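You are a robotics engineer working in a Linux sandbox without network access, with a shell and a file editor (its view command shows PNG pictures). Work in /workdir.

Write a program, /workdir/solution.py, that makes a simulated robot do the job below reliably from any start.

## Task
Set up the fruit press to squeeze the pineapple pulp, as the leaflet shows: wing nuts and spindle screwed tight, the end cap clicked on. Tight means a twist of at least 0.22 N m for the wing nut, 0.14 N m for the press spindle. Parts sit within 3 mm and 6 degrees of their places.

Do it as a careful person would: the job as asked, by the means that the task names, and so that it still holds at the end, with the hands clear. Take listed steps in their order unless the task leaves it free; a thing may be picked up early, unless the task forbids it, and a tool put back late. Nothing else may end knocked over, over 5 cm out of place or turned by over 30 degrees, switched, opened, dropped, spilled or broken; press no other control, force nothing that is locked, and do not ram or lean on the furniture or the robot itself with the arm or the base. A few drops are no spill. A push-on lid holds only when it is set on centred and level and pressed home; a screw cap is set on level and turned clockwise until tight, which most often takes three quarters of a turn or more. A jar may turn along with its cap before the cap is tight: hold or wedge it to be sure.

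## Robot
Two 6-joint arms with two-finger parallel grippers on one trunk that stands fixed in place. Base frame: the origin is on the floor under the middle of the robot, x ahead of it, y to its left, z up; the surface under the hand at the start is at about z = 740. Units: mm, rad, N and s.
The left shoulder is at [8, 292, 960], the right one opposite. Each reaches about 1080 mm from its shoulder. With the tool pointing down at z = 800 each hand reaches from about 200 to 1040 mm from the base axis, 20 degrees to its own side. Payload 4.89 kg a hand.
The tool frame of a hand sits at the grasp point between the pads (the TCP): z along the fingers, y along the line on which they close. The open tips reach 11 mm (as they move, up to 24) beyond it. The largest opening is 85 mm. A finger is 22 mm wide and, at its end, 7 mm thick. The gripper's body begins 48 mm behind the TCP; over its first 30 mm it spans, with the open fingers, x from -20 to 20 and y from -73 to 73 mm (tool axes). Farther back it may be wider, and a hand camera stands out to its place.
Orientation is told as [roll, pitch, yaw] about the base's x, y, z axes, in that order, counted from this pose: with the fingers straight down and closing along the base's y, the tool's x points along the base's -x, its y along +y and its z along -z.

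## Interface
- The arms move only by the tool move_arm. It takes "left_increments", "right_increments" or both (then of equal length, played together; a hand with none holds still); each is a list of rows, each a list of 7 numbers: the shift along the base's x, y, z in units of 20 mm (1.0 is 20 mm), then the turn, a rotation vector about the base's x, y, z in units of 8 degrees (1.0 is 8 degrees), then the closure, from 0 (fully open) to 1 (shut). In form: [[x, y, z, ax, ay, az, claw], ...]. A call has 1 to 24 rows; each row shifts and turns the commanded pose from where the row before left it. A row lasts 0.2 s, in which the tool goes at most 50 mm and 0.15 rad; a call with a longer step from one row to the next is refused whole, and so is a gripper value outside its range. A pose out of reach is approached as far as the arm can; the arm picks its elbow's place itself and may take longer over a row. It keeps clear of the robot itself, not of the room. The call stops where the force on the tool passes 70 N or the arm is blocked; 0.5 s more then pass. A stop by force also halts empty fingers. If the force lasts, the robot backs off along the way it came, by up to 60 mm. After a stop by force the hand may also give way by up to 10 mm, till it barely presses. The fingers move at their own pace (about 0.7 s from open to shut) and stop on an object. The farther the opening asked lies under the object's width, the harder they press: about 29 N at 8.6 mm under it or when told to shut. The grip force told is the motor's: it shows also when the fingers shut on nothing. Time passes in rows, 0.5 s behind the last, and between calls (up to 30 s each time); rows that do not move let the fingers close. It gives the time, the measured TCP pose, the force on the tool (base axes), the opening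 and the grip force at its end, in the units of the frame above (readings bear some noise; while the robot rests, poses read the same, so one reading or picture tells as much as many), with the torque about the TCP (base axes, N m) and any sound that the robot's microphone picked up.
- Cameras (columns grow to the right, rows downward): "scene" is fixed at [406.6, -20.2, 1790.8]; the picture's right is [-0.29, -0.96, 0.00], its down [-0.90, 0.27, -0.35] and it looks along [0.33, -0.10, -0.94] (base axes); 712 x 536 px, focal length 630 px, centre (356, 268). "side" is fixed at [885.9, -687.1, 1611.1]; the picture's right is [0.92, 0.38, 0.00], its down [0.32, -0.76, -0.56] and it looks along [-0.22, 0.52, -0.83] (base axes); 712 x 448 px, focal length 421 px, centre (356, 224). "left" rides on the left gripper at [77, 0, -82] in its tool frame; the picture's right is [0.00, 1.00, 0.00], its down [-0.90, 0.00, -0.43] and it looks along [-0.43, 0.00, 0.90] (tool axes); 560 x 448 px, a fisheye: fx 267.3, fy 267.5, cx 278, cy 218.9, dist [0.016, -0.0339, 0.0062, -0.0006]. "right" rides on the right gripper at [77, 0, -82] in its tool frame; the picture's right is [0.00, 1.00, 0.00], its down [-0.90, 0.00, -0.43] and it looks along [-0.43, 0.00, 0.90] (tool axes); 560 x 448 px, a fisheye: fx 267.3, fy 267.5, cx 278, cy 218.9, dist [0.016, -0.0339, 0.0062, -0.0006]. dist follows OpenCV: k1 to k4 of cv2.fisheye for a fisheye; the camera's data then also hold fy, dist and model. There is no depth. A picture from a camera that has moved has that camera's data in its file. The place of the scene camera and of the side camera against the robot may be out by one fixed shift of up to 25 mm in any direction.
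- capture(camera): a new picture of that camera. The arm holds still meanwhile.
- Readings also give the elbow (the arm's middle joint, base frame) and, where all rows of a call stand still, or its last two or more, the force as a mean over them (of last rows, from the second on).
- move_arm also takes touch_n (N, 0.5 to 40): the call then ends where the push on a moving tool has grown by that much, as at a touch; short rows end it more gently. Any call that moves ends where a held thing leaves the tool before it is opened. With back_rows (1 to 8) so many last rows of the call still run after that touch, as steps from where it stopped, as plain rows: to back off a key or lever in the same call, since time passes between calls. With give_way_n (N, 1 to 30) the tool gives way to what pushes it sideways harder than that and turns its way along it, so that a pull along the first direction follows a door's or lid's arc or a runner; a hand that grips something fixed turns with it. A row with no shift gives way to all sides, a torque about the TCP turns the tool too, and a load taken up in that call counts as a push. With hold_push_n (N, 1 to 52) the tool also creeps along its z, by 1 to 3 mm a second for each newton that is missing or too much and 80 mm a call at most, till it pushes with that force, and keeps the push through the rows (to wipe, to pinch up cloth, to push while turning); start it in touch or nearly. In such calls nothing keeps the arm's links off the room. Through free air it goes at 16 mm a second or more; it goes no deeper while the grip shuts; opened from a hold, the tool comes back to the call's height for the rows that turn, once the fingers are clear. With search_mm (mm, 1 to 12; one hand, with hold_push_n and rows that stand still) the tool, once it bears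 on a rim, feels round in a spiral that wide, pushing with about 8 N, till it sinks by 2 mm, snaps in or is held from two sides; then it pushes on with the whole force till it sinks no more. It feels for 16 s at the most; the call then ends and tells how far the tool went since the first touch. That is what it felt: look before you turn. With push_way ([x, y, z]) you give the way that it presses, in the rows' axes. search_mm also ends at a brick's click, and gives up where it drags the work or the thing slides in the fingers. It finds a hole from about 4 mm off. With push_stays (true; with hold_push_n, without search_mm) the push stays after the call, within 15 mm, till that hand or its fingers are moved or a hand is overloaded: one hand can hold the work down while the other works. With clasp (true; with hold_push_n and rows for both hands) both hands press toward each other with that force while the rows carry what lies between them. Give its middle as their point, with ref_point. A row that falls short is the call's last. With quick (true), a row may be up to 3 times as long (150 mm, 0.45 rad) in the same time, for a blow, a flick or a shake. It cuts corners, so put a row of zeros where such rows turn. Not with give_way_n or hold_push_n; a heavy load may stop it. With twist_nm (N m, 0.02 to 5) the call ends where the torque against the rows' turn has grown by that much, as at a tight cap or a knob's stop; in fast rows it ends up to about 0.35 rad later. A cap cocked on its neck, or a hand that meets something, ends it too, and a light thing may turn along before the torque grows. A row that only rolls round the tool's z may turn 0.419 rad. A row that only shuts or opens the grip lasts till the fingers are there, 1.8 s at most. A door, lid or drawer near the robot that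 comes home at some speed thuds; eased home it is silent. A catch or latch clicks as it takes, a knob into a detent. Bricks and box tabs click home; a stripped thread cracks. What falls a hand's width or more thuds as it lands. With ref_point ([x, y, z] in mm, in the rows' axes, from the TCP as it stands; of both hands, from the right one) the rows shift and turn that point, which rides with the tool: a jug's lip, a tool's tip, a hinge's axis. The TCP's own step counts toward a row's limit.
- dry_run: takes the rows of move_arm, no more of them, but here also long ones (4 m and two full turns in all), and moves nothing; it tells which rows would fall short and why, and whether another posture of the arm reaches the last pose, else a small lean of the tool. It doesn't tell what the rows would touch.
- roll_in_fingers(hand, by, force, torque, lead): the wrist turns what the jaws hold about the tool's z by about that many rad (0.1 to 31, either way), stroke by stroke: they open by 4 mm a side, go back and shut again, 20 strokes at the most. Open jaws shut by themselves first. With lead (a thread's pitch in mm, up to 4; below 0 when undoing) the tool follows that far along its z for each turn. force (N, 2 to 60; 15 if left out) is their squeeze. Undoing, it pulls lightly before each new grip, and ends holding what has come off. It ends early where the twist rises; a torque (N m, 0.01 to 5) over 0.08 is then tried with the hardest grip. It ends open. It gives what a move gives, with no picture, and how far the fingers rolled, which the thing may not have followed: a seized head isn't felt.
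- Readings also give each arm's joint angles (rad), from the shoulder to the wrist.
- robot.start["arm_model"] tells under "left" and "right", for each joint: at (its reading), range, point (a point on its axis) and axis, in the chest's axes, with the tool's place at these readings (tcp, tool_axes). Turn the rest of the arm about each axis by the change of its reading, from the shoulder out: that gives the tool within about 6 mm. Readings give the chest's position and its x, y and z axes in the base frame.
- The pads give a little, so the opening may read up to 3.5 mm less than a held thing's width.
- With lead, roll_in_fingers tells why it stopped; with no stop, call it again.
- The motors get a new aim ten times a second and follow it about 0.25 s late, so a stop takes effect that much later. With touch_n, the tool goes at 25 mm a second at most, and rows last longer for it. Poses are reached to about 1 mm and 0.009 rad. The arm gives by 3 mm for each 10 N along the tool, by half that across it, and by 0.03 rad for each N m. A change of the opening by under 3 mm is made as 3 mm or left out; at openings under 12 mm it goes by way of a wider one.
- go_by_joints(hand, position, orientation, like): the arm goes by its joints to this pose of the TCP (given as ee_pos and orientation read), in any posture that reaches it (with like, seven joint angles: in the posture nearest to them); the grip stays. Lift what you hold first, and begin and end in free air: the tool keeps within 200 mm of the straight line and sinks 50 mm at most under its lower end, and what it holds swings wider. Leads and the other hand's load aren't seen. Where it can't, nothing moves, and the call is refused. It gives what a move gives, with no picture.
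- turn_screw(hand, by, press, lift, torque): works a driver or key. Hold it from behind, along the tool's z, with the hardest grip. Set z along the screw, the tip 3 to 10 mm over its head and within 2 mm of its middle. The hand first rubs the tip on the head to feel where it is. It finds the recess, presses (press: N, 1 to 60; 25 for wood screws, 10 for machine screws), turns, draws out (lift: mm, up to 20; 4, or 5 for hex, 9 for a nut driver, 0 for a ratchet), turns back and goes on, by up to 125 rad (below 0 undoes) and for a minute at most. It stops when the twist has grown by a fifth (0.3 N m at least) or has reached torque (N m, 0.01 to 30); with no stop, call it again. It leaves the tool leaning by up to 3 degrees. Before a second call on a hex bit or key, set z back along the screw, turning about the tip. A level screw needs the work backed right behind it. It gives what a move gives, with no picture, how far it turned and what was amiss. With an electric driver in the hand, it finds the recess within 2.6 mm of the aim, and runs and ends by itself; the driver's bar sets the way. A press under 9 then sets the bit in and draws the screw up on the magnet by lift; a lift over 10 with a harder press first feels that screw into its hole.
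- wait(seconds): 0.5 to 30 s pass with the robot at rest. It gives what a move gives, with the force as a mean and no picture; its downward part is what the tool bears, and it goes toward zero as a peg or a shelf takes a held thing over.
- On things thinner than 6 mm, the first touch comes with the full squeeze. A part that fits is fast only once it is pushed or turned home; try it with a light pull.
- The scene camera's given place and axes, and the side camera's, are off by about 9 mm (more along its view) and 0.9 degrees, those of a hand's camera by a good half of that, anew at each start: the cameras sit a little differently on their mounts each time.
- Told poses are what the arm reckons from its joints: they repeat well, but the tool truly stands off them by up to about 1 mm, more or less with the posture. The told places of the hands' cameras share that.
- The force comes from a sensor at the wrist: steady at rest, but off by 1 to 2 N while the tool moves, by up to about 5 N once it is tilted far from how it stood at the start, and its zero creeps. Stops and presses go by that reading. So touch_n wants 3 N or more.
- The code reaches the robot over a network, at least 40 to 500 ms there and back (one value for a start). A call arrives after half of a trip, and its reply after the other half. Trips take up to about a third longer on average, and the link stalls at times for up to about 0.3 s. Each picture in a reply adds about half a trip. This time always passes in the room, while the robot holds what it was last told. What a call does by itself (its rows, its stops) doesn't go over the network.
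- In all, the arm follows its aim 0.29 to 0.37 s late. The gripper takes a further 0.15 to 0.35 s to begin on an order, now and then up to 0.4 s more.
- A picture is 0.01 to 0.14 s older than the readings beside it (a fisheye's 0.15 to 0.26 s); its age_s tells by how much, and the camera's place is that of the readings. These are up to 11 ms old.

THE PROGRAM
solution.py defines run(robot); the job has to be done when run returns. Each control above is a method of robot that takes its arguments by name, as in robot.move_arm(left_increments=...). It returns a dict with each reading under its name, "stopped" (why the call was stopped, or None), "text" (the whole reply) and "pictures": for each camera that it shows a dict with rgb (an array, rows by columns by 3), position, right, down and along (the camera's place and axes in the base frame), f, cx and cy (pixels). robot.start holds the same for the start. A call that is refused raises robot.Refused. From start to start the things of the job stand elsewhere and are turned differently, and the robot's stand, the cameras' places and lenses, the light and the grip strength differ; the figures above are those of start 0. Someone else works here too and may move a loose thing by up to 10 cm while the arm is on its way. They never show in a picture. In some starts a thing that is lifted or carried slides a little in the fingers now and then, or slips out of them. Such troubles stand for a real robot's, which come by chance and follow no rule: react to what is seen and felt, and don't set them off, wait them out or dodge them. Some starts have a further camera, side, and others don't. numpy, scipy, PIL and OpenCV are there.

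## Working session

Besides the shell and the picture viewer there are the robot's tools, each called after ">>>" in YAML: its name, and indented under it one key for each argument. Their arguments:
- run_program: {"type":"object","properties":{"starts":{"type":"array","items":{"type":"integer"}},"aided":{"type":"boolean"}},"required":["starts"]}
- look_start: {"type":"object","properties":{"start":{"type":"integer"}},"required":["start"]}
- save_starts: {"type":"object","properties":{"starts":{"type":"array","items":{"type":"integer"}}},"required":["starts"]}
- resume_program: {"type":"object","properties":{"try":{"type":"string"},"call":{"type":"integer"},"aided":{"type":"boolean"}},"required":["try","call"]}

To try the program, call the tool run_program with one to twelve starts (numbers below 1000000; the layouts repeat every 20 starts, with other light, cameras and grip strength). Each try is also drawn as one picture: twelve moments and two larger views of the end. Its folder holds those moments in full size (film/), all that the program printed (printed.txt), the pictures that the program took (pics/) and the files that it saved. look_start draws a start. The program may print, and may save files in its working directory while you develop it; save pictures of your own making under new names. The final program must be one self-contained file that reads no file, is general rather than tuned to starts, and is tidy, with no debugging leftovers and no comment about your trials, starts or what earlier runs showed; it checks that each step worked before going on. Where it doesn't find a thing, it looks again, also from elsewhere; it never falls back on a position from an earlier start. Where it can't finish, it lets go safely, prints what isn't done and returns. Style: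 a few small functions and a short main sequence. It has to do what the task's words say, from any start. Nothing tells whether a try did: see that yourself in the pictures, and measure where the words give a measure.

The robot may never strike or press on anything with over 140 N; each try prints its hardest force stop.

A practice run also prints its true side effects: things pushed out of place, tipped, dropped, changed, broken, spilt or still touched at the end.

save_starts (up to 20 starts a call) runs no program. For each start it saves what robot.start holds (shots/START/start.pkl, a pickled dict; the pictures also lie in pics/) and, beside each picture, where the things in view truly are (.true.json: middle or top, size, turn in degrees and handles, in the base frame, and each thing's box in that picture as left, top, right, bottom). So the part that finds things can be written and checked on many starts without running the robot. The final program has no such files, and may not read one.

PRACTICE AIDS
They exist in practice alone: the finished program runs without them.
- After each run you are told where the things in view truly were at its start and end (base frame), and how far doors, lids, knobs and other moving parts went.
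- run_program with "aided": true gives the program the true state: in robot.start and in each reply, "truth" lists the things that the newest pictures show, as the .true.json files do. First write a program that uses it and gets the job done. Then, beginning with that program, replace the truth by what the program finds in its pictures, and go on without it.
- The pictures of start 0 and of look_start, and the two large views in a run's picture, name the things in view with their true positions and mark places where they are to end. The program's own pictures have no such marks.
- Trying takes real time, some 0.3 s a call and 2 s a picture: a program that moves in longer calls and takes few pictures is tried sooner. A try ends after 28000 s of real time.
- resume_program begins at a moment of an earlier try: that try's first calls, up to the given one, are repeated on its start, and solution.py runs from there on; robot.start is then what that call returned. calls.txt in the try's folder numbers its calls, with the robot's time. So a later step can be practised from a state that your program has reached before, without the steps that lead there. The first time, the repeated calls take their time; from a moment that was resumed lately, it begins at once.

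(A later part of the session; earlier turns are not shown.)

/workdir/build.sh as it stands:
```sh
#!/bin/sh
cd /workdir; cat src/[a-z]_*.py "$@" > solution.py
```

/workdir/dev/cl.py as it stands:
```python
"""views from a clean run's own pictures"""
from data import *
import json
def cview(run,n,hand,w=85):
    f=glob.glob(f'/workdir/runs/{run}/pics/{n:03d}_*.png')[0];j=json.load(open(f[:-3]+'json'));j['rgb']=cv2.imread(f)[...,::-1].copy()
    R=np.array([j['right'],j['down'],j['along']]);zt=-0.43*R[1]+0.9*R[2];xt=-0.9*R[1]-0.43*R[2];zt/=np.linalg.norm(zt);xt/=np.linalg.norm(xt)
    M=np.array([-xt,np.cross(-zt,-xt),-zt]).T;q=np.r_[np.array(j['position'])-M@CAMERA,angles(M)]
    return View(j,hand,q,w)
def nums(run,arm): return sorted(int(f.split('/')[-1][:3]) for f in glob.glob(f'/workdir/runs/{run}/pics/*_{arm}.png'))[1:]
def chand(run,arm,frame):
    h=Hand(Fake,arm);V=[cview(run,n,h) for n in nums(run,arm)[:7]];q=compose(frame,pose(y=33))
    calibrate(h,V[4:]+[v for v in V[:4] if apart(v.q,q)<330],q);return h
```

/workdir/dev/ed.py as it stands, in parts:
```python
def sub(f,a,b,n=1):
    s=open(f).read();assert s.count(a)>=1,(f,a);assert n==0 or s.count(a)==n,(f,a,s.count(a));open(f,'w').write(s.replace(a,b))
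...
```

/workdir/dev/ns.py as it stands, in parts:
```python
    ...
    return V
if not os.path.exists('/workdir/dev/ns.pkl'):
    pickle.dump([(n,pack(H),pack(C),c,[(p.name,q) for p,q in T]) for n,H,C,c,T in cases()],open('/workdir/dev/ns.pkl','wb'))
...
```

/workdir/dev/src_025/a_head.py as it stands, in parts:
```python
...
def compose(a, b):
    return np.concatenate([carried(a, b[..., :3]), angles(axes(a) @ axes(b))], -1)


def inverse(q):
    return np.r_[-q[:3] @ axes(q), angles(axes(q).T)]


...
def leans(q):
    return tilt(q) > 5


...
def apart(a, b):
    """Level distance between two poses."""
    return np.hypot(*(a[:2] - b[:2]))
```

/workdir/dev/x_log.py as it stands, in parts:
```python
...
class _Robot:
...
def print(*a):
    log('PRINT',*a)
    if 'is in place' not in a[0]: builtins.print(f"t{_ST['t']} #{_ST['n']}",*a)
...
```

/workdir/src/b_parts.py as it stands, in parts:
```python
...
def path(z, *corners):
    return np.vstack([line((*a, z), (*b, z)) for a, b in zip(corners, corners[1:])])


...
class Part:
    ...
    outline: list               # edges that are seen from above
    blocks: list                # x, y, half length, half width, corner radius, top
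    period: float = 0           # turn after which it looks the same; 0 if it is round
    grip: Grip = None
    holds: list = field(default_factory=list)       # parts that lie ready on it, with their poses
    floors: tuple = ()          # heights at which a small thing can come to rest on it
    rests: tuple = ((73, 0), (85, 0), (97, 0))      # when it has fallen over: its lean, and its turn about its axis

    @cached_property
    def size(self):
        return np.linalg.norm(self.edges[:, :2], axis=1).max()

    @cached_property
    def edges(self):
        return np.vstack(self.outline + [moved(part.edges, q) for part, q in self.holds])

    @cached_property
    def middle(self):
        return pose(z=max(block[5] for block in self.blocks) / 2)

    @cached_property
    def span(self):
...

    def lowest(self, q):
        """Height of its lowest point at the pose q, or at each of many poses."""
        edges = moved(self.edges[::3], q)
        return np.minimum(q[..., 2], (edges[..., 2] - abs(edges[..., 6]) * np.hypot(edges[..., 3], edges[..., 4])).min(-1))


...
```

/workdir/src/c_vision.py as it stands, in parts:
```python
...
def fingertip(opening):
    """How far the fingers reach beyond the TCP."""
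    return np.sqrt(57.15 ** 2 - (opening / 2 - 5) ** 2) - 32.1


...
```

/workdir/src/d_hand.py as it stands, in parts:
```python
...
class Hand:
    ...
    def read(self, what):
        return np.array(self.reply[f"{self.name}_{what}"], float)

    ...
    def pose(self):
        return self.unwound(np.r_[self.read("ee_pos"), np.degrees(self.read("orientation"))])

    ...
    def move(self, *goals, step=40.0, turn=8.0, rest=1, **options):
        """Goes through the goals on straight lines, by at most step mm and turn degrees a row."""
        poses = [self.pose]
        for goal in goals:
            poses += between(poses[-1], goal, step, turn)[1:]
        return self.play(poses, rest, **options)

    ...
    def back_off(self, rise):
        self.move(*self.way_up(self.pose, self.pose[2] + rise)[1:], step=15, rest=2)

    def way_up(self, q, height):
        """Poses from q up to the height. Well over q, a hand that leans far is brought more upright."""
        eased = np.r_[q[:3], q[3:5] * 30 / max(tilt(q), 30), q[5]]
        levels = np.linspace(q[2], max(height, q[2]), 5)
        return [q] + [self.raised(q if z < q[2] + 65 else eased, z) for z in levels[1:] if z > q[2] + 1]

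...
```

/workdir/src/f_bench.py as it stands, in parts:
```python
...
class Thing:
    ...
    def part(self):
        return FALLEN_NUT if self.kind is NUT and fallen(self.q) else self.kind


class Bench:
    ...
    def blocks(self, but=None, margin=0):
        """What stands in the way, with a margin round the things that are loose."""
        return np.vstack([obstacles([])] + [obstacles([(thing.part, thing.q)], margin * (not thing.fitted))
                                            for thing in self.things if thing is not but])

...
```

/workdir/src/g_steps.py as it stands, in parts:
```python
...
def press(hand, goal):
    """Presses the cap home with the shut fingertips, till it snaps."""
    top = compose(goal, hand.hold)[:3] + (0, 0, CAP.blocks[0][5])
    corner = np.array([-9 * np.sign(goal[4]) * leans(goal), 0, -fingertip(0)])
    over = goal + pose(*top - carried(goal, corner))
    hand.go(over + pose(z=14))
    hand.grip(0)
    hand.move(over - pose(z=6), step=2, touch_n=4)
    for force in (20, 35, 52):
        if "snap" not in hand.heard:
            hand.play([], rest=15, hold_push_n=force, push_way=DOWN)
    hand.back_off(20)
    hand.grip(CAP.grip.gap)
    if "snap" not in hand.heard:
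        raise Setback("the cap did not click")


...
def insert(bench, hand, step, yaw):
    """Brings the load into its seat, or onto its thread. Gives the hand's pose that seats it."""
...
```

```bash
cd /workdir; cat src/f_bench.py; ls runs
```

```text
# ---------------------------------------------------------------- what lies where

WORKTOP = pose(690, -50, TABLE), (350, 620)         # middle and half size of what the hands reach


@dataclass(eq=False)
class Thing:
    kind: Part
    q: np.ndarray
    fitted: bool = False
    lost: bool = False          # it is somewhere near q
    tried: tuple = ()           # hands and leans that have gone for it since it last stood upright

    def __post_init__(self):
        self.home = self.q

    @property
    def part(self):
        return FALLEN_NUT if self.kind is NUT and fallen(self.q) else self.kind


class Bench:
    """The two hands, and the things as they were last seen."""

    def __init__(self, robot):
        self.robot = robot
        self.hands = [Hand(robot, "left"), Hand(robot, "right")]
        self.things = []
        self.aspect = 0         # turn of the sides from which a place is looked at

    def first(self, part, fitted):
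        return next(thing for thing in self.things if thing.kind is part and thing.fitted == fitted)

    def seat(self, step):
        seat = compose(self.first(step.support, True).q, step.seat)
        if step.support is SLEEVE:      # which leaves some play, and may itself stand a little off
            seat[:2] = (seat[:2] + self.first(FRAME, True).q[:2]) / 2
        return seat

    def blocks(self, but=None, margin=0):
        """What stands in the way, with a margin round the things that are loose."""
        return np.vstack([obstacles([])] + [obstacles([(thing.part, thing.q)], margin * (not thing.fitted))
                                            for thing in self.things if thing is not but])

    def headroom(self, hand):
        """Height at which the hand and its load pass over everything."""
        top = max([TABLE + 240] + [thing.q[2] + block[5] for thing in self.things for block in thing.part.blocks
                                   if thing is not hand.load])
        return max(TABLE + 300, top + 12 + (28 if hand.load is None else max(28, -hand.hold[2])))

    def travel(self, hand, goal):
        """Takes the hand to the goal, with the other one out of the way."""
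        for other in self.hands:
            if other is not hand:
                self.park(other)
        if hand.load:
            hand.carry(goal, self.blocks(hand.load, margin=100), self.headroom(hand))
        else:
            hand.travel(goal, self.headroom(hand))

    def park(self, hand):
        spot = pose(430, 480 * hand.side, TABLE + 340)
        if apart(hand.pose, spot) > 10:
            hand.travel(spot, self.headroom(hand))

    def look(self, hand):
        view = hand.look()
        view.blocks = self.blocks(hand.load)
        return view

    def look_from(self, hand, q):
        self.travel(hand, hand.raised(q, self.headroom(hand)))
        return self.look(hand)

    def look_around(self, hand, place, height=None):
        """Views of a place from three sides: from on high, or from as near to the height as there is room."""
        views, blocks, top = [], self.blocks(margin=10), self.headroom(hand)
        for turn in hand.heading(place) + self.aspect + np.array([-120, 0, 120]):
            q, z = compose(pose(*place[:2], yaw=turn), pose(x=0 if height else 25)), height or top
            while z < top and gaps(hand, hand.raised(q, z), hand_balls(hand.asked), blocks).min() < 12:
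                z += 10
            self.travel(hand, hand.raised(q, top))
            if z < top and hand.move(hand.raised(q, z), step=5, rest=2, touch_n=5):
                hand.back_off(15)
            views.append(self.look(hand))
        return views

    def scan(self, hand, yaw=0):
        """Views of the hand's half of the table."""
        return [self.look_from(hand, pose(x, y * hand.side, yaw=yaw * hand.side))
                for x, y in ((540, 400), (790, 400), (790, 120), (540, 120))]

    def find_frame(self, hand):
        """Finds the frame and calibrates the hand's camera on it. Gives its pose and all views taken."""
        for yaw in (0, -70, 70):
            views = self.scan(hand, yaw)
            _, rough = search(views, FRAME, pose(700, 0, TABLE), (300, 330), 4, spins(range(0, 360, 3)))[0]
            close = self.look_around(hand, rough)
            frame = calibrate(hand, close + [view for view in views if apart(view.q, rough) < 330], rough)
            if locate(close, FRAME, frame, 3, 1, least=0.5) is not None:
                return frame, views + close
        raise Trouble("the frame is not to be seen")

    def survey(self):
        (_, views), (frame, more) = (self.find_frame(hand) for hand in self.hands)
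        self.things = [Thing(FRAME, frame, True)]
        missing, views = [GLASS, PAN, SAUCER, SLEEVE, PISTON, BAR, BOARD, BLOCK, WHEEL], views + more
        for yaw in (-70, 70, None):
            for part in list(missing):
                q = locate(views, part, *WORKTOP, least=0.47)
                if q is not None:
                    missing.remove(part)
                    self.things += [Thing(part, q)] + [Thing(held, compose(q, at)) for held, at in part.holds]
            if not missing or yaw is None:
                break
            views = [view for hand in self.hands for view in self.scan(hand, yaw)]
        if missing:
            raise Trouble("not to be seen: " + ", ".join(part.name for part in missing))

    def floors(self, thing, seat, near, spread):
        """Heights at which the thing can have come to rest within spread of near, its seat among them."""
        levels = [(seat, 10, 0)] + [(other.q, other.part.size, z) for other in self.things for z in other.part.floors
                                    if other is not thing]
        return sorted({TABLE} | {round(q[2] + z) for q, size, z in levels if apart(q, near) < size + np.max(spread)})

    def candidates(self, views, thing, seat, near, spread):
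        """How the thing may stand or lie within spread of near: merit, pose and share for each way, best first."""
        part, others = thing.kind, [other for other in self.things if other is not thing]
        for view, other in product(views, others):
            view.discount(moved(np.vstack(other.part.outline), other.q))
        floors = self.floors(thing, seat, near, spread)
        seen = [(merit - 0.08 * (not fallen(q)), q, share)      # a lean has to fit clearly better than standing upright
                for merit, q, share in sightings_askew(views, part, near, spread, floors)]
        for z in floors:
            seen += sightings(views, part, pose(*near[:2], z, yaw=thing.home[5]), spread)
        taken = [other.q for other in others if other.kind is part or other.part.grip and not other.fitted]

        def possible(q):
            return (all(apart(q, other) > 10 for other in taken) and not (fallen(q) and part.flat)
                    and any(abs(part.lowest(q) - z) < 9 for z in self.floors(thing, seat, q, part.span)))

        return sorted((sighting for sighting in seen if possible(sighting[1])), key=itemgetter(0), reverse=True)

    def inspect(self, views, thing, seat, near, spread):
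        """Looks closely at the places where the views may show the thing. Gives its pose, or None."""
        best, places = (0, None, 0), []
        for _, q, _ in self.candidates(views, thing, seat, near, spread):
            place = compose(q, thing.part.middle)
            if best[0] < 0.85 and len(places) < 4 and all(apart(place, other) > 20 for other in places):
                places.append(place)
                close = self.look_around(self.hands[int(place[1] < 0)], place, place[2] + thing.part.span + 55)
                close += [view for view in views if apart(view.q, place) < 250]
                best = max([best] + self.candidates(close, thing, seat, place, 22), key=itemgetter(0))
        return best[1] if best[0] > 0.7 and best[2] > 0.48 else None

    def seek(self, thing, seat):
        """Looks for a lost thing round about where it was, then all over the table, and then anew from other sides."""
        for yaw in (-70, 70):
            q = self.inspect(self.look_around(self.hands[int(thing.q[1] < 0)], thing.q), thing, seat, thing.q, 140)
            if q is None:
                q = self.inspect([view for hand in self.hands for view in self.scan(hand, yaw)], thing, seat, *WORKTOP)
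            self.aspect = wrap(self.aspect + 30, 90)
            if q is not None:
                thing.q, thing.lost = q, False
                return
        raise Trouble(f"the {thing.part.name} is not to be seen")

    def remeasure(self, views, support):
        """Updates the frame, what is fitted to it, and the support. Tells whether the frame was seen."""
        frame = self.first(FRAME, True)
        q = locate(views, FRAME, frame.q, 8, 3)
        if q is None:
            q = locate(views, FRAME, frame.q, 130, 40)
        if q is None:
            return False
        shift = compose(q, inverse(frame.q))
        for thing in self.things:
            if thing.fitted:
                thing.q = compose(shift, thing.q)
        if support is not FRAME:
            thing = self.first(support, True)
            q, share = refine(views, support.edges, thing.q, (1, 1, 0, 0, 0, 0.5 * (support.period > 0)), (2, 1.5))
            if share > 0.5 and apart(q, thing.q) < 2:
                thing.q = q
        return True


002_start0
003_start0
004_start0
005_start0
006_start0
007_start0
008_start0
009_start0
009_start1
009_start2
009_start3
010_start0
010_start1
010_start2
010_start3
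010_start4
010_start5
010_start6
010_start7
011_start10
011_start11
011_start12
011_start13
011_start14
011_start15
011_start16
011_start17
011_start18
011_start19
011_start8
011_start9
012_start0
012_start1
012_start16
012_start5
012_start9
013_start0
013_start1
013_start16
013_start2
013_start3
013_start4
013_start5
013_start9
014_start10
014_start11
014_start12
014_start13
014_start14
014_start16
014_start2
014_start4
014_start6
014_start7
014_start8
014_start9
015_start0
015_start1
015_start10
015_start13
015_start17
015_start3
015_start5
015_start7
016_start20
016_start21
016_start22
016_start23
016_start24
016_start25
016_start26
016_start27
016_start28
016_start29
016_start30
016_start31
017_start32
017_start33
017_start35
017_start37
017_start40
017_start43
018_start44
018_start45
018_start46
018_start47
018_start48
018_start49
018_start50
018_start51
018_start52
018_start53
018_start54
018_start55
019_start49
019_start56
019_start57
019_start58
019_start59
019_start60
019_start61
019_start62
019_start63
019_start69
019_start74
019_start76
020_start76
021_start76
022_start63
022_start80
022_start81
022_start82
022_start83
022_start84
022_start85
022_start87
022_start89
022_start94
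022_start96
022_start99
023_start100
023_start101
023_start102
023_start103
023_start104
023_start105
023_start106
023_start107
023_start108
023_start109
023_start110
023_start111
024_start0
024_start12
024_start17
024_start3
024_start5
024_start9
025_start112
025_start113
025_start114
025_start115
025_start116
025_start117
025_start118
025_start119
025_start120
025_start121
025_start122
025_start123
026_start0
026_start107
026_start11
026_start116
026_start118
026_start12
026_start121
026_start4
```

```bash
cd /workdir; cat dev/s.sh dev/m.sh dev/x_log.py dev/ed.py; ls runs/026_start116 | head -20; grep -n "hold_push_n': \(20\|35\|52\)" runs/026_start116/log.txt | cut -c1-330
```

```text
#!/bin/sh
# compact log: s.sh RUN [from-line-pattern]
grep -v -E '^#[0-9]+ (t|capture)|in 1[0-9] spread|^   lower ' runs/$1/log.txt | sed -e 's/ in 1 spread / /' -e 's/ shares / /' -e 's/   locate/ L/' -e 's/ top[0-9.]* tilt/ t/' -e 's/ 740.0//g' -e 's/-0\.0\b/0/g' -e 's/\b0\.0\b/0/g'
#!/bin/sh
# compact move log: m.sh RUN 'pattern' N [occurrence]
awk -v p="$2" -v n="$3" -v k="${4:-1}" '$0~p{c++; if(c==k) on=n} on>0{print; on--}' runs/$1/log.txt | sed -e 's/stopped in row \([0-9]*\) ([a-z]* hand): the \([a-z]*\).*/STOP\1 \2/' -e 's/-0\.0\b/0/g' -e 's/\b0\.0\b/0/g' -e 's/ t[0-9.]* [LR] / /' -e 's/ d\[0 0 0\]//' -e 's/ a\[0 0 0\]//' -e 's/ -> //' | cut -c1-200


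# ================= development logging
import pickle,traceback,builtins,os
_LOG=open('log.txt','w');_ST=dict(n=0,truth=[],t=0,pic=0,bench=None)
def log(*a): builtins.print(*a,file=_LOG,flush=True)
def _f(q,n=1): return '['+' '.join(f'{v:.{n}f}' for v in np.atleast_1d(q))+']'
_TN={'frame':'press frame','glass':'juice glass','pan':'juice pan','sleeve':'perforated sleeve','pulp':'pineapple pulp bundle','piston':'wooden piston','crossbar':'crossbar','washer':'thick washer','wheel':'hand wheel','wing nut':'wing nut','spindle':'press spindle','cap':'end cap','board':'parts board','saucer':'small saucer','block':'spindle block'}
def _true(part,q):
    T=[t for t in _ST['truth'] if t['name']==_TN[part.name]]
    if not T: return ''
    t=min(T,key=lambda t:apart(np.array(t['centre']),q));p=pose(*t['centre'][:2],t['foot_top_z'][0],yaw=t['yaw'])
    p=compose(p,pose(y=33 if part is FRAME else 16 if part is PAN else 0))
    return f" TRUE{_f(p[[0,1,2,5]])} top{t['foot_top_z'][1]} tilt{t['tilt']}"
class _Robot:
    def __init__(s,r): s.r=r;s.start=r.start;s.Refused=r.Refused
    def capture(s,**k):
        r=s.r.capture(**k);_ST['n']+=1;_ST['truth']=r.get('truth',[]);_ST['pic']=_ST['n'];log(f"#{_ST['n']} capture {k['camera']}");return r
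    def move_arm(s,**k):
        r=s.r.move_arm(**k);_ST['n']+=1;n='left' if 'left_increments' in k else 'right';rows=np.array(k[n+'_increments']);_ST['t']=r['t']
        extra=[l.replace('the commanded pose now lies on the row\'s line, as far along as the tool got','') for l in r['text'].split('\n') if not l.startswith(('left','right','chest','t:'))]
        log(f"#{_ST['n']} t{r['t']} {n[0].upper()} {len(rows)}r d{_f(rows[:,:3].sum(0)*20)} a{_f(rows[:,3:6].sum(0)*8)}",*[f'{a}={b if np.ndim(b) else round(b,2)}' for a,b in k.items() if 'incr' not in a and a!='push_way'],f"-> {_f(r[n+'_ee_pos'])}{_f(np.degrees(r[n+'_orientation']))} F{_f(r[n+'_ft_force'])} M{_f(r[n+'_moment'],2)} w{r[n+'_opening']} g{r[n+'_finger_force']}",*extra)
        if 'left the tool' in r['text'] and '_drops' not in globals():
            s.r.wait(seconds=3);_ST['n']+=1;s.capture(camera='scene')
            for t in _ST['truth']: log('   DROPTRUTH',t['name'],t['centre'],t['foot_top_z'],'tilt',t['tilt'],'yaw',t['yaw'])
        return r
def _draw(v,E,name,label):
    uv=v.project(v.outline(E));c=np.clip(np.round((uv.min(0)+uv.max(0))/2),50,500);half=float(np.clip(np.ptp(uv,axis=0).max()/2+14,45,230));z=200/half
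    rgb=v.picture['rgb'][...,::-1].copy();rgb[v.free==0]=rgb[v.free==0]//4*3+np.uint8([50,0,0])
    M=np.array([[z,0,200-z*c[0]],[0,z,200-z*c[1]]]);im=cv2.warpAffine(rgb,M,(400,400),flags=cv2.INTER_CUBIC)
    uv=uv[trace(v,E,1.5)[2]]
    for p in np.clip(uv@M[:,:2].T+M[:,2],-999,999): cv2.circle(im,tuple(int(x) for x in np.round(p*8)),7,(255,0,255),-1,cv2.LINE_AA,3)
    cv2.putText(im,label,(2,14),0,.5,(255,255,0),1,cv2.LINE_AA);cv2.imwrite(name,im)
_refine=refine
def refine(views,edges,q,leeway,*a):
    r=_refine(views,edges,q,leeway,*a)
    if tuple(leeway[:3])==(1,1,0): log(f'   support {_f(r[0][[0,1,2,5]])} moved{_f(r[0][:2]-q[:2])} {r[1]:.2f}')
    _ST.setdefault('shares',[]).append(round(float(r[1]),2));_ST['last']=r;return r
_locate=locate
def locate(views,part,near,spread,*a,**k):
    _ST['shares']=[];q=_locate(views,part,near,spread,*a,**k)
    log(f"   locate {part.name} in {len(views)} spread {spread} shares {_f(_ST['shares'],2)}",'NONE' if q is None else f'{_f(q[[0,1,2,5]])} moved{_f(np.r_[q[:2]-near[:2],wrap(q[5]-near[5])]) if np.max(spread)<200 else ""}',_true(part,near if q is None else q) if len(views)<4 else '')
    if len(views)<=2: _draw(views[-1],moved(part.edges,near if q is None else q),f"o_{_ST['pic']:03d}_{part.name[:4]}.jpg",f"{_ST['pic']} {part.name} {_ST['shares']}")
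    return q
_cands=Bench.candidates
def _bc(s,views,thing,seat,near,spread):
    import time;t0=time.time();r=_cands(s,views,thing,seat,near,spread);P=thing.part
    log(f'   candidates {P.name} spread {spread} {time.time()-t0:.0f}s',*[f'{m:.2f}/{sh:.2f}{_f(compose(q,P.middle)[:3],0)}t{tilt(q):.0f}' for m,q,sh in r[:4]],_true(P,r[0][1] if r else near))
    if r and np.max(spread)<50: _draw(views[0],moved(P.edges,r[0][1]),f"o_{_ST['pic']:03d}_cand.jpg",f"{_ST['pic']} {P.name} {r[0][2]:.2f} t{tilt(r[0][1]):.0f}")
    return r
Bench.candidates=_bc
_look=Bench.look
def _blook(s,hand):
    v=_look(s,hand)
    pickle.dump(dict(part=hand.load and hand.load.part.name,hold=hand.hold,q=v.q,w=float(hand.read('opening')),arm=hand.name,mount=hand.mount,pic={k:x for k,x in v.picture.items() if k!='rgb'},png=cv2.imencode('.png',v.picture['rgb'])[1],truth=_ST['truth'],things=[(t.part.name,t.q,t.fitted,t.lost) for t in s.things]),open(f"{'h' if hand.load else 'e'}_{_ST['pic']:03d}.pkl",'wb'))
    return v
Bench.look=_blook
_mh=measure_hold
def measure_hold(hand,view,*a):
    h=hand.hold.copy();free=view.free.copy();part=hand.load.part;_ST['shares']=[];share=_mh(hand,view,*a)
    at=compose(view.q,hand.hold);d=np.r_[hand.hold[:3]-h[:3],wrap(hand.hold[3:]-h[3:])]
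    log(f"   hold {part.name} share {share:.2f} stay {_ST['shares'][0]:.2f} {_f(hand.hold)}",f"change {_f(d)}" if abs(d).max()>0 else '',f"at{_f(at)}",_true(part,at))
    free,view.free=view.free,free;_draw(view,moved(part.edges,at),f"o_{_ST['pic']:03d}_held.jpg",f"{_ST['pic']} held {share:.2f}");view.free=free
    return share
_cg=choose_grasp
def choose_grasp(*a):
    r=_cg(*a);log(f"== {a[1].part.name} at {_f(a[2],0)}:",r and f"{r[0].name} grasp{_f(r[1])} yaw {r[2]:.0f}");return r
_lower=lower
def lower(hand,goal,step,*a,**k):
    log(f"   lower {step.part.name} goal{_f(goal)}");r=_lower(hand,goal,step,*a,**k);log(f"   lowered {step.part.name} {r} off{_f(hand.pose-goal)}");return r
_cal=calibrate
def calibrate(hand,*a):
    r=_cal(hand,*a);log(f'   mount {hand.name} {_f(hand.mount,2)} frame{_f(r)}');return r
_binit=Bench.__init__
def _init(s,r): _binit(s,r);_ST['bench']=s
Bench.__init__=_init
def print(*a):
    log('PRINT',*a)
    if 'is in place' not in a[0]: builtins.print(f"t{_ST['t']} #{_ST['n']}",*a)
_run=run
def run(robot):
    try: _run(_Robot(robot))
    except Exception: log(traceback.format_exc());builtins.print(traceback.format_exc()[-600:])
def sub(f,a,b,n=1):
    s=open(f).read();assert s.count(a)>=1,(f,a);assert n==0 or s.count(a)==n,(f,a,s.count(a));open(f,'w').write(s.replace(a,b))
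def cut(f,a,b,new):
    s=open(f).read();i=s.index(a);j=s.index(b,i) if b else len(s);open(f,'w').write(s[:i]+new+s[j:])
A,B,C,D,E,F,G=[f'/workdir/src/{n}.py' for n in('a_head','b_parts','c_vision','d_hand','e_plan','f_bench','g_steps')]
calls.txt
e_003.pkl
e_005.pkl
e_007.pkl
e_009.pkl
e_011.pkl
e_013.pkl
e_015.pkl
e_018.pkl
e_020.pkl
e_022.pkl
e_024.pkl
e_026.pkl
e_028.pkl
e_030.pkl
e_033.pkl
e_045.pkl
e_047.pkl
e_049.pkl
e_066.pkl
```

```bash
cd /workdir; sh dev/m.sh 026_start116 '^== cap' 75 | grep -v -E 'capture|locate|hold cap|support' | tail -52; for r in runs/022_start* ; do echo $r $(grep "hold_push_n=\(20\|35\|52\)" $r/log.txt | sed -e 's/.*hold_push_n=\([0-9]*\) -> \[[^]]*\]\(\[[^]]*\]\) \(F\[[^]]*\]\).*\(g[0-9.]*\)\(.*\)/\1 \2 \3 \5/' | sed -e 's/.*snap.*/&/' | cut -c1-70); done
```

```text
== cap at [614 -371 748 0 0 -87]: right grasp[-1.2 -4.6 28.8 0 -15.0 75.0] yaw 305
#713 23r d[-229.6 -439.4 -215.6] a[-0.4 0 -32.2][608.3 -369.8 835.1][-0.2 -14.9 -11.7] F[-1.0 0.8 0.3] M[-0.08 -0.10 0.00] w36.4 g0.0
#715 2r d[1.2 0 -24.3] a[0.2 -0.1 -0.1][609.5 -370.3 810.9][0 -15.4 -11.7] F[-0.3 0.5 0.8] M[-0.04 0.02 0.02] w36.4 g0.0
#716 8r d[0 0.5 -34.1] a[0.1 0.4 -0.1] touch_n=6[610.1 -369.6 776.0][0.2 -14.6 -12.3] F[-0.9 0.9 0.2] M[-0.09 -0.08 0.01] w36.4 g0.2
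#717 1r[610.1 -369.7 776.1][0.2 -14.6 -12.3] F[-0.8 1.0 0.2] M[-0.12 -0.07 0.00] w20.9 g39.9
#719 5r d[-0.6 -0.1 45.7] a[-0.2 -0.3 0.4][609.2 -369.6 821.8][-0.2 -14.8 -11.7] F[-0.8 0.8 0.1] M[-0.08 -0.06 0.00] w20.9 g39.9
#720 24r d[217.3 456.4 228.4] a[0.2 -0.2 31.8][826.7 87.3 1050.7][-0.1 -15.3 20.2] F[-0.4 1.2 0] M[-0.15 -0.03 -0.02] w20.9 g39.8
#722 6r d[40.9 -78.3 -0.5] a[0 0.3 -0.1][867.3 8.6 1050.0][0.2 -15.3 20.0] F[-1.1 1.5 0.4] M[-0.21 -0.09 -0.04] w20.9 g40.2
#724 7r d[-43.0 33.0 8.1] a[-0.3 0.2 0][824.5 41.2 1058.1][0.2 -14.9 20.0] F[-0.5 1.0 -0.5] M[-0.12 -0.05 -0.01] w20.9 g39.3
   lower cap goal[824.3 41.6 1027.1 0 -15.0 20.0]
#726 3r d[-0.2 0.4 -8.0] a[-0.1 -0.2 0][824.0 42.4 1050.3][-0.3 -14.9 20.2] F[-0.6 0.8 0] M[-0.11 -0.04 0.01] w20.9 g40.0
#727 12r d[0.3 -0.8 -32.2] a[0.3 0 -0.1] touch_n=4[824.7 41.3 1028.6][0.2 -14.9 20.0] F[-0.6 1.4 0.7] M[-0.18 -0.04 -0.01] w20.9 g39.6 STOP10 force
   lowered cap True off[0.4 -0.3 1.5 0.2 0.1 0]
#728 1r[824.6 41.3 1028.6][0.2 -14.9 20.0] F[-0.6 1.6 0.1] M[-0.21 -0.05 -0.02] w31.7 g0.0
#729 2r d[-10.4 -3.3 25.1] a[-0.1 -0.2 0][813.7 38.3 1053.9][0.2 -15.0 20.0] F[-0.4 0.6 -0.1] M[-0.06 -0.02 0.00] w31.7 g0.1
#730 1r[813.8 38.3 1053.8][0.2 -15.0 20.0] F[-0.1 0.6 0] M[-0.06 0.03 0.00] w0.0 g28.5
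#731 12r d[0.4 -0.3 -20.1] a[-0.2 0 0] touch_n=4[813.7 38.2 1041.7][0.2 -15.0 20.0] F[-0.7 0.6 1.3] M[-0.08 -0.04 0.01] w0.0 g28.7 STOP10 force
#732 15r hold_push_n=20[812.9 38.4 1039.9][0.1 -15.7 20.0] F[-4.8 -0.7 19.7] M[-0.16 -0.12 -0.02] w0.0 g29.6
#733 15r hold_push_n=35[811.9 37.7 1039.5][0.2 -16.7 20.0] F[-5.9 -0.3 35.5] M[-0.06 -0.28 0.00] w0.0 g29.9
#734 15r hold_push_n=52[811.7 37.8 1039.1][0.2 -17.6 20.0] F[-7.7 -1.0 52.4] M[-0.06 -0.46 -0.02] w0.0 g29.7
#735 6r d[0 0 20.0][812.1 37.9 1039.8][0.1 -15.9 20.0] F[-5.0 -0.9 22.1] M[-0.13 -0.21 -0.02] w0.0 g30.1
#736 1r[813.3 38.2 1041.1][0.1 -15.9 20.0] F[-0.6 0.8 0.5] M[-0.11 -0.03 0.01] w36.0 g0.0
PRINT Setback: the cap did not click.
#737 2r[429.1 479.8 1080.1][0 0 0.2] F[-0.1 1.1 -0.2] M[-0.17 -0.01 0.01] w85.1 g0.0
#738 1r[429.1 479.8 1080.1][0 0 0.2] F[-0.2 1.0 -0.4] M[-0.16 -0.03 0.01] w85.1 g0.0
#739 6r d[0 0 18.4][813.3 38.1 1043.6][0.1 -14.8 20.0] F[-1.0 0.9 -0.4] M[-0.09 -0.10 -0.02] w36.0 g0.1
#740 1r[813.3 38.1 1043.6][0.1 -14.8 20.0] F[-1.1 1.0 -0.8] M[-0.11 -0.13 -0.03] w85.1 g0.0
== cap at [829 43 1001 0 0 -55]: left grasp[-1.8 -1.8 28.6 0 -8.0 45.0] yaw 305
#741 23r d[-383.3 -518.1 36.4] a[-2.7 14.5 -20.0][431.0 -480.3 1080.2][-0.3 -0.4 0] F[-0.7 0.7 0.1] M[-0.06 -0.05 0.03] w85.1 g0.1
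#742 17r d[397.2 -436.5 7.0] a[-0.7 -8.0 -10.1][827.0 43.0 1087.6][0 -8.1 -9.9] F[0.4 0.8 -1.0] M[-0.12 0.04 -0.01] w36.0 g0.0
#744 2r d[-1.4 -0.4 -24.5] a[0 0.1 0][824.8 42.2 1063.3][0 -8.1 -9.9] F[0.4 0.8 -0.9] M[-0.09 0.03 -0.03] w36.0 g0.0
#745 8r d[0.8 0.4 -34.2] a[0 0.1 0] touch_n=6[825.9 43.3 1028.8][-0.2 -7.6 -9.9] F[0.3 1.2 -0.7] M[-0.16 0.02 -0.03] w36.0 g0.0
#746 1r[825.8 43.3 1028.9][-0.2 -7.6 -9.9] F[0.5 0.6 -0.3] M[-0.12 0.07 -0.03] w20.9 g39.4
#748 5r d[-0.2 -0.7 45.2] a[0.2 -0.4 0][825.5 43.0 1073.8][0 -8.1 -9.9] F[0.4 0.9 -1.4] M[-0.12 0.04 -0.03] w20.9 g40.1
#749 9r d[37.2 39.9 -23.4] a[0 0.1 0.2][862.8 81.9 1050.8][0 -8.1 -9.9] F[0.5 0.7 -0.4] M[-0.10 0.05 -0.03] w20.9 g39.7
#751 6r d[-24.3 -82.8 -0.4] a[0 0.1 0.2][838.4 -0.7 1050.7][0 -8.1 -10.0] F[0.7 1.5 -0.8] M[-0.21 0.10 -0.04] w20.9 g40.0
#753 5r d[-12.4 43.2 7.7] a[0 0.1 0.2][826.3 42.7 1058.1][0.1 -7.9 -9.9] F[0.5 0.9 -1.1] M[-0.12 0.04 -0.02] w20.9 g39.9
   lower cap goal[826.0 42.5 1027.4 0 -8.0 -9.7]
#755 3r d[-0.3 -0.2 -7.7] a[-0.1 -0.1 0.2][825.4 42.4 1050.5][0.1 -7.9 -9.4] F[0.1 0.7 -0.4] M[-0.10 -0.01 -0.03] w20.9 g40.1
#756 12r d[0.6 0.1 -32.1] a[-0.1 -0.1 -0.4] touch_n=4[826.2 42.8 1029.2][0.1 -7.9 -9.4] F[0.4 0.9 -0.1] M[-0.12 0.05 -0.03] w20.9 g40.0 STOP9 force
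   lowered cap True off[0.2 0.3 1.8 0.1 0.1 0.3]
#757 1r[826.2 42.8 1029.2][0.1 -7.9 -9.9] F[0.3 1.3 -0.8] M[-0.18 0.01 -0.04] w31.7 g0.1
#758 2r d[-9.9 1.4 26.1] a[-0.1 -0.1 0.2][816.7 44.1 1054.8][-0.3 -8.1 -9.3] F[0.2 1.1 -0.8] M[-0.17 0.01 -0.04] w31.7 g0.0
#759 1r[816.7 44.1 1054.7][-0.3 -8.1 -9.3] F[0.3 0.6 -1.0] M[-0.09 0.02 -0.03] w0.0 g32.5
#760 11r d[-0.4 0.1 -19.4] a[0.3 0 -0.4] touch_n=4[816.7 43.9 1042.1][0.1 -7.8 -9.9] F[0.7 0.9 0.5] M[-0.12 0.07 -0.01] w0.0 g29.8 STOP10 force
#761 15r hold_push_n=20[815.0 44.0 1040.7][0.1 -8.7 -9.9] F[-4.6 1.9 20.2] M[-0.15 0.05 -0.04] w0.0 g30.4
#762 15r hold_push_n=35[815.2 44.0 1040.0][0 -9.5 -9.9] F[-4.6 1.9 34.9] M[-0.08 -0.14 0.00] w0.0 g30.2 heard: snap
#763 6r d[0 0 20.0][816.2 44.1 1040.8][0.3 -8.1 -9.9] F[1.3 1.0 3.7] M[-0.14 -0.01 -0.02] w0.0 g29.8
#764 1r[816.2 44.1 1040.8][0.3 -8.0 -9.9] F[0.3 1.3 -0.6] M[-0.19 0.02 -0.03] w36.0 g0.0
#765 6r d[0 0 55.0][816.8 44.2 1093.2][0.3 -8.0 -9.9] F[0.6 0.7 -1.5] M[-0.09 0.04 -0.03] w36.0 g0.1
runs/022_start63 20 [0.2 -0.3 11.3] F[-2.6 -0.2 21.2] heard: snap
runs/022_start80 20 [-0.2 -0.7 22.0] F[-2.1 -0.8 20.1] heard: snap
runs/022_start81 20 [-0.3 -0.4 30.6] F[-1.1 -1.2 20.5] heard: snap
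runs/022_start82 20 [0.1 -0.7 10.0] F[0.8 -0.8 20.3] 35 [0.0 -0.8 10.0] F[-3.9 -1.6 36.2] heard: snap
runs/022_start83 20 [0.1 -0.1 11.0] F[-2.5 -1.2 20.3] heard: snap
runs/022_start84 20 [0.0 0.0 18.0] F[-3.3 1.3 19.7] heard: snap
runs/022_start85 20 [0.0 -0.5 11.5] F[-2.0 -1.4 19.8] heard: snap
runs/022_start87 20 [0.2 -0.3 18.8] F[-2.6 -1.2 19.7] heard: snap
runs/022_start89 20 [0.0 -8.4 13.0] F[-4.3 -0.9 20.0] 35 [0.0 -9.0 13.0] F[-4.9 -1.1 34.5] 52 [-0.1 -9.8 12.9] F[-5.5 -3.0 50.7] heard: snap
runs/022_start94 20 [0.2 -15.9 18.7] F[-3.4 0.5 19.8] heard: snap
runs/022_start96 20 [0.1 -15.7 19.8] F[-4.9 -3.2 19.2] 35 [0.1 -16.5 19.8] F[-5.3 -5.2 35.0] heard: snap
runs/022_start99 20 [0.1 -8.9 14.9] F[-0.5 0.2 19.9] heard: snap
```

```bash
cd /workdir; export OMP_NUM_THREADS=1; cat > /tmp/e.py <<'EOF'
import sys; sys.path.insert(0,'/workdir/dev')
from ed import *
sub(G,'''    """Presses the cap home with the shut fingertips, till it snaps."""''','''    """Presses the cap home with the lowest spot of the shut fingertips, till it snaps."""''')
sub(G,"corner = np.array([-9 * np.sign(goal[4]) * leans(goal), 0, -fingertip(0)])","corner = np.array([10 * np.sign(goal[4]) * leans(goal), 0, -fingertip(0)])")
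sub(D,'''        self.move(*self.way_up(self.pose, self.pose[2] + rise)[1:], step=15, rest=2)
''','''        """Goes straight up. After a hard push, the first rows only take the strain off the arm."""
        height = self.pose[2] + rise
        for _ in range(3):
            if self.pose[2] < height - 3:
                self.move(*self.way_up(self.pose, height)[1:], step=15, rest=2)
''')
sub(B,'''    def lowest(self, q):''','''    @cached_property
    def solid(self):
        """Radius round its axis within which nothing else can stand or lie."""
        return 10 if self.floors else max(10, self.blocks[0][4])

    def lowest(self, q):''')
sub(F,"taken = [other.q for other in others if","taken = [other for other in others if")
sub(F,"all(apart(q, other) > 10 for other in taken)","all(apart(q, other.q) > other.part.solid for other in taken)")
EOF
python3 /tmp/e.py
cat > dev/x_press.py <<'EOF'


def run(robot):
    r=_Robot(robot);hand=Hand(r,'right');hand.asked=31.0
    goal=pose(824.3,41.6,1027.1,0,-15,20);hand.hold=inverse(pose(-1.2,-4.6,28.8,0,-15.0,75.0))
    hand.hold=compose(inverse(goal),pose(829,43,1001,0,0,-55))
    try: press(hand,goal)
    except Setback as e: builtins.print(e)
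    hand.back_off(55)
    builtins.print(open('log.txt').read()[-2500:])
    raise SystemError('harness end')
EOF
./build.sh dev/x_log.py dev/x_press.py; sed -n 726,731p runs/026_start116/calls.txt | cut -c1-150; cat dev/ns.py | head -60; (nohup python3 dev/ns.py a > /tmp/ns_a.txt 2>&1 &)
```

```text
726 1540.2 s move_arm
727 1542.7 s move_arm
728 1544.0 s move_arm
729 1545.0 s move_arm
730 1546.5 s move_arm
731 1549.1 s move_arm
"""test set of fallen nuts"""
from cl import *
from dd import drops,dviews
from hv import load,ALL
from multiprocessing import Pool
import re,sys,sol,time,os
np.set_printoptions(suppress=True,precision=1)
def cases():
    for r in sorted(glob.glob('/workdir/runs/024_start*')):
        caps=[];want=False
        for l in open(r+'/log.txt'):
            if m:=re.match(r'#(\d+) capture (left|right)',l): caps.append(int(m[1]))
            if l.startswith('SPOILED'): want=not l.strip().endswith('tilt0');m=re.search(r'TRUE\[(.*?)\] top(\S+) tilt(\d+)',l);x,y,z,_=map(float,m[1].split());c=np.array([x,y,(z+float(m[2]))/2]);t=m[3]
            if want and 'spread 140' in l: H=caps[-3:]
            if want and 'spread 22' in l:
                C=[load(r,n) for n in caps[-3:]]
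                if apart(C[0].q,c)<25:
                    d=pickle.load(open(f'{r}/e_{H[0]:03d}.pkl','rb'));want=False
                    yield f'{r[23:]}/{H[0]} t{t}',[load(r,n) for n in H],C,c,[(ALL[t[0]],t[1]) for t in d['things'] if not t[3]]
    for d in drops(cond=lambda d:d['true']['name']=='wing nut'):
        C,H=dviews(d,'close'),dviews(d,'around');c=np.array(d['true']['centre'])
        if C and (d['true']['tilt']>8 or d['f'][9] in '07'): yield d['f'][9:-4]+f" t{d['true']['tilt']}",H,C,c,[(p,q) for p,q in d['T'] if not(p.name=='wing nut' and apart(q,c)<8)]
    r='/workdir/runs/019_start58';d=pickle.load(open(r+'/e_207.pkl','rb'))
    yield '58',[load(r,n) for n in(207,209,211)],[load(r,n) for n in(216,221,225)],np.array([650,-402,756.]),[(ALL[t[0]],t[1]) for t in d['things'] if not t[3]]
    run='025_start121';h=chand(run,'right',pose(661,0,740,yaw=-89));B=pose(573,-320,740,yaw=-85)
    T=[(BOARD,B),(CAP,pose(582,-422,748)),(BLOCK,pose(719,-194,740,yaw=-115)),(WHEEL,pose(729,-401,740))]
    yield '121',[cview(run,n,h) for n in(365,367,369)],[cview(run,n,h) for n in(392,397,402)],np.array([581,-344,757.]),T
    run='023_start107';h=chand(run,'right',pose(586,-54,740,yaw=-87));B=pose(437,-319,740,yaw=-81)
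    T=[(BOARD,B),(CAP,pose(451,-420,748)),(NUT,pose(444,-373,748,yaw=9)),(BLOCK,pose(651,-287,740,yaw=-113)),(WHEEL,pose(681,-402,740))]
    yield '107',[cview(run,n,h) for n in(286,288,290)],[cview(run,n,h) for n in(296,301,307)],np.array([427,-297,756.]),T
def pack(V): return [(v.picture,v.hand.name,v.hand.mount,v.q,v.free,v.blocks) for v in V]
def unpack(L):
    V=[]
    for pic,arm,mount,q,free,blocks in L:
        h=Hand(Fake,arm);h.mount=mount;v=View(pic,h,q,85);v.free=free.copy();v.blocks=blocks;V.append(v)
    return V
if not os.path.exists('/workdir/dev/ns.pkl'):
    pickle.dump([(n,pack(H),pack(C),c,[(p.name,q) for p,q in T]) for n,H,C,c,T in cases()],open('/workdir/dev/ns.pkl','wb'))
CS=pickle.load(open('/workdir/dev/ns.pkl','rb'));BY={p.name:p for p in(FRAME,GLASS,PAN,PULP,SLEEVE,PISTON,BAR,WASHER,NUT,SPINDLE,WHEEL,CAP,SAUCER,BLOCK,BOARD)}
def setup(i):
    name,H,C,c,T=CS[i];b=Bench(Fake);th=Thing(NUT,pose(*c[:2]+(15,-20),748,yaw=[q[5] for n,q in T if n=='board'][0]+90));b.things=[Thing(BY[n],q) for n,q in T]+[th]
    return name,unpack(H),unpack(C),c,b,th,pose(0,0,962)
def verdict(F,c):
    mid=lambda q:compose(q,NUT.middle)[:3];ok=lambda f:np.linalg.norm(mid(f[1])-c)<4
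    G=[f for f in F if ok(f)];B=[f for f in F if not ok(f)];s=lambda f:f'{f[0]:.2f}/{f[2]:.2f} t{tilt(f[1]):3.0f}'.replace('0.','.')
    return ('OK ' if F and ok(F[0]) and F[0][0]>.7 and F[0][2]>.5 else 'ok?' if F and ok(F[0]) else 'BAD')+f" true {s(G[0]) if G else '   --       '} false {s(B[0])+' d%.0f'%np.linalg.norm(mid(B[0][1])-c) if B else '--'}"
def one(i):
    cv2.setNumThreads(1);name,H,C,c,b,th,seat=setup(i);o=f'{name:13s}';mode=sys.argv[1]
    if 'h' in mode:
        U=[]
        for s in b.candidates(H,th,seat,th.q,140):
            if all(apart(compose(s[1],NUT.middle),u)>20 for u in U): U.append(compose(s[1],NUT.middle))
        o+=f' rank {[(j,round(apart(u,c))) for j,u in enumerate(U) if apart(u,c)<20][:1]}'
    near=pose(*np.mean([v.q[:2] for v in C],0))
    if 'a' in mode: o+=' | '+verdict(b.candidates(C+H,th,seat,near,22),c)
    if 'c' in mode: o+=' | '+verdict(b.candidates(C,th,seat,near,22),c)
    return o
if __name__=='__main__':
    for o in Pool(2).imap(one,range(len(CS))): print(o,flush=True)
```

```bash
cd /workdir; cat > /tmp/e.py <<'EOF'
import sys; sys.path.insert(0,'/workdir/dev')
from ed import *
sub(D,'''            if self.pose[2] < height - 3:
                self.move(*self.way_up(self.pose, height)[1:], step=15, rest=2)
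''','''            if self.pose[2] > height - 3 or self.move(*self.way_up(self.pose, height)[1:], step=15, rest=2):
                return
''')
EOF
python3 /tmp/e.py; ./build.sh dev/x_log.py dev/x_press.py; python3 -c "import ast;ast.parse(open('solution.py').read())"
```

```text
(no output)
```

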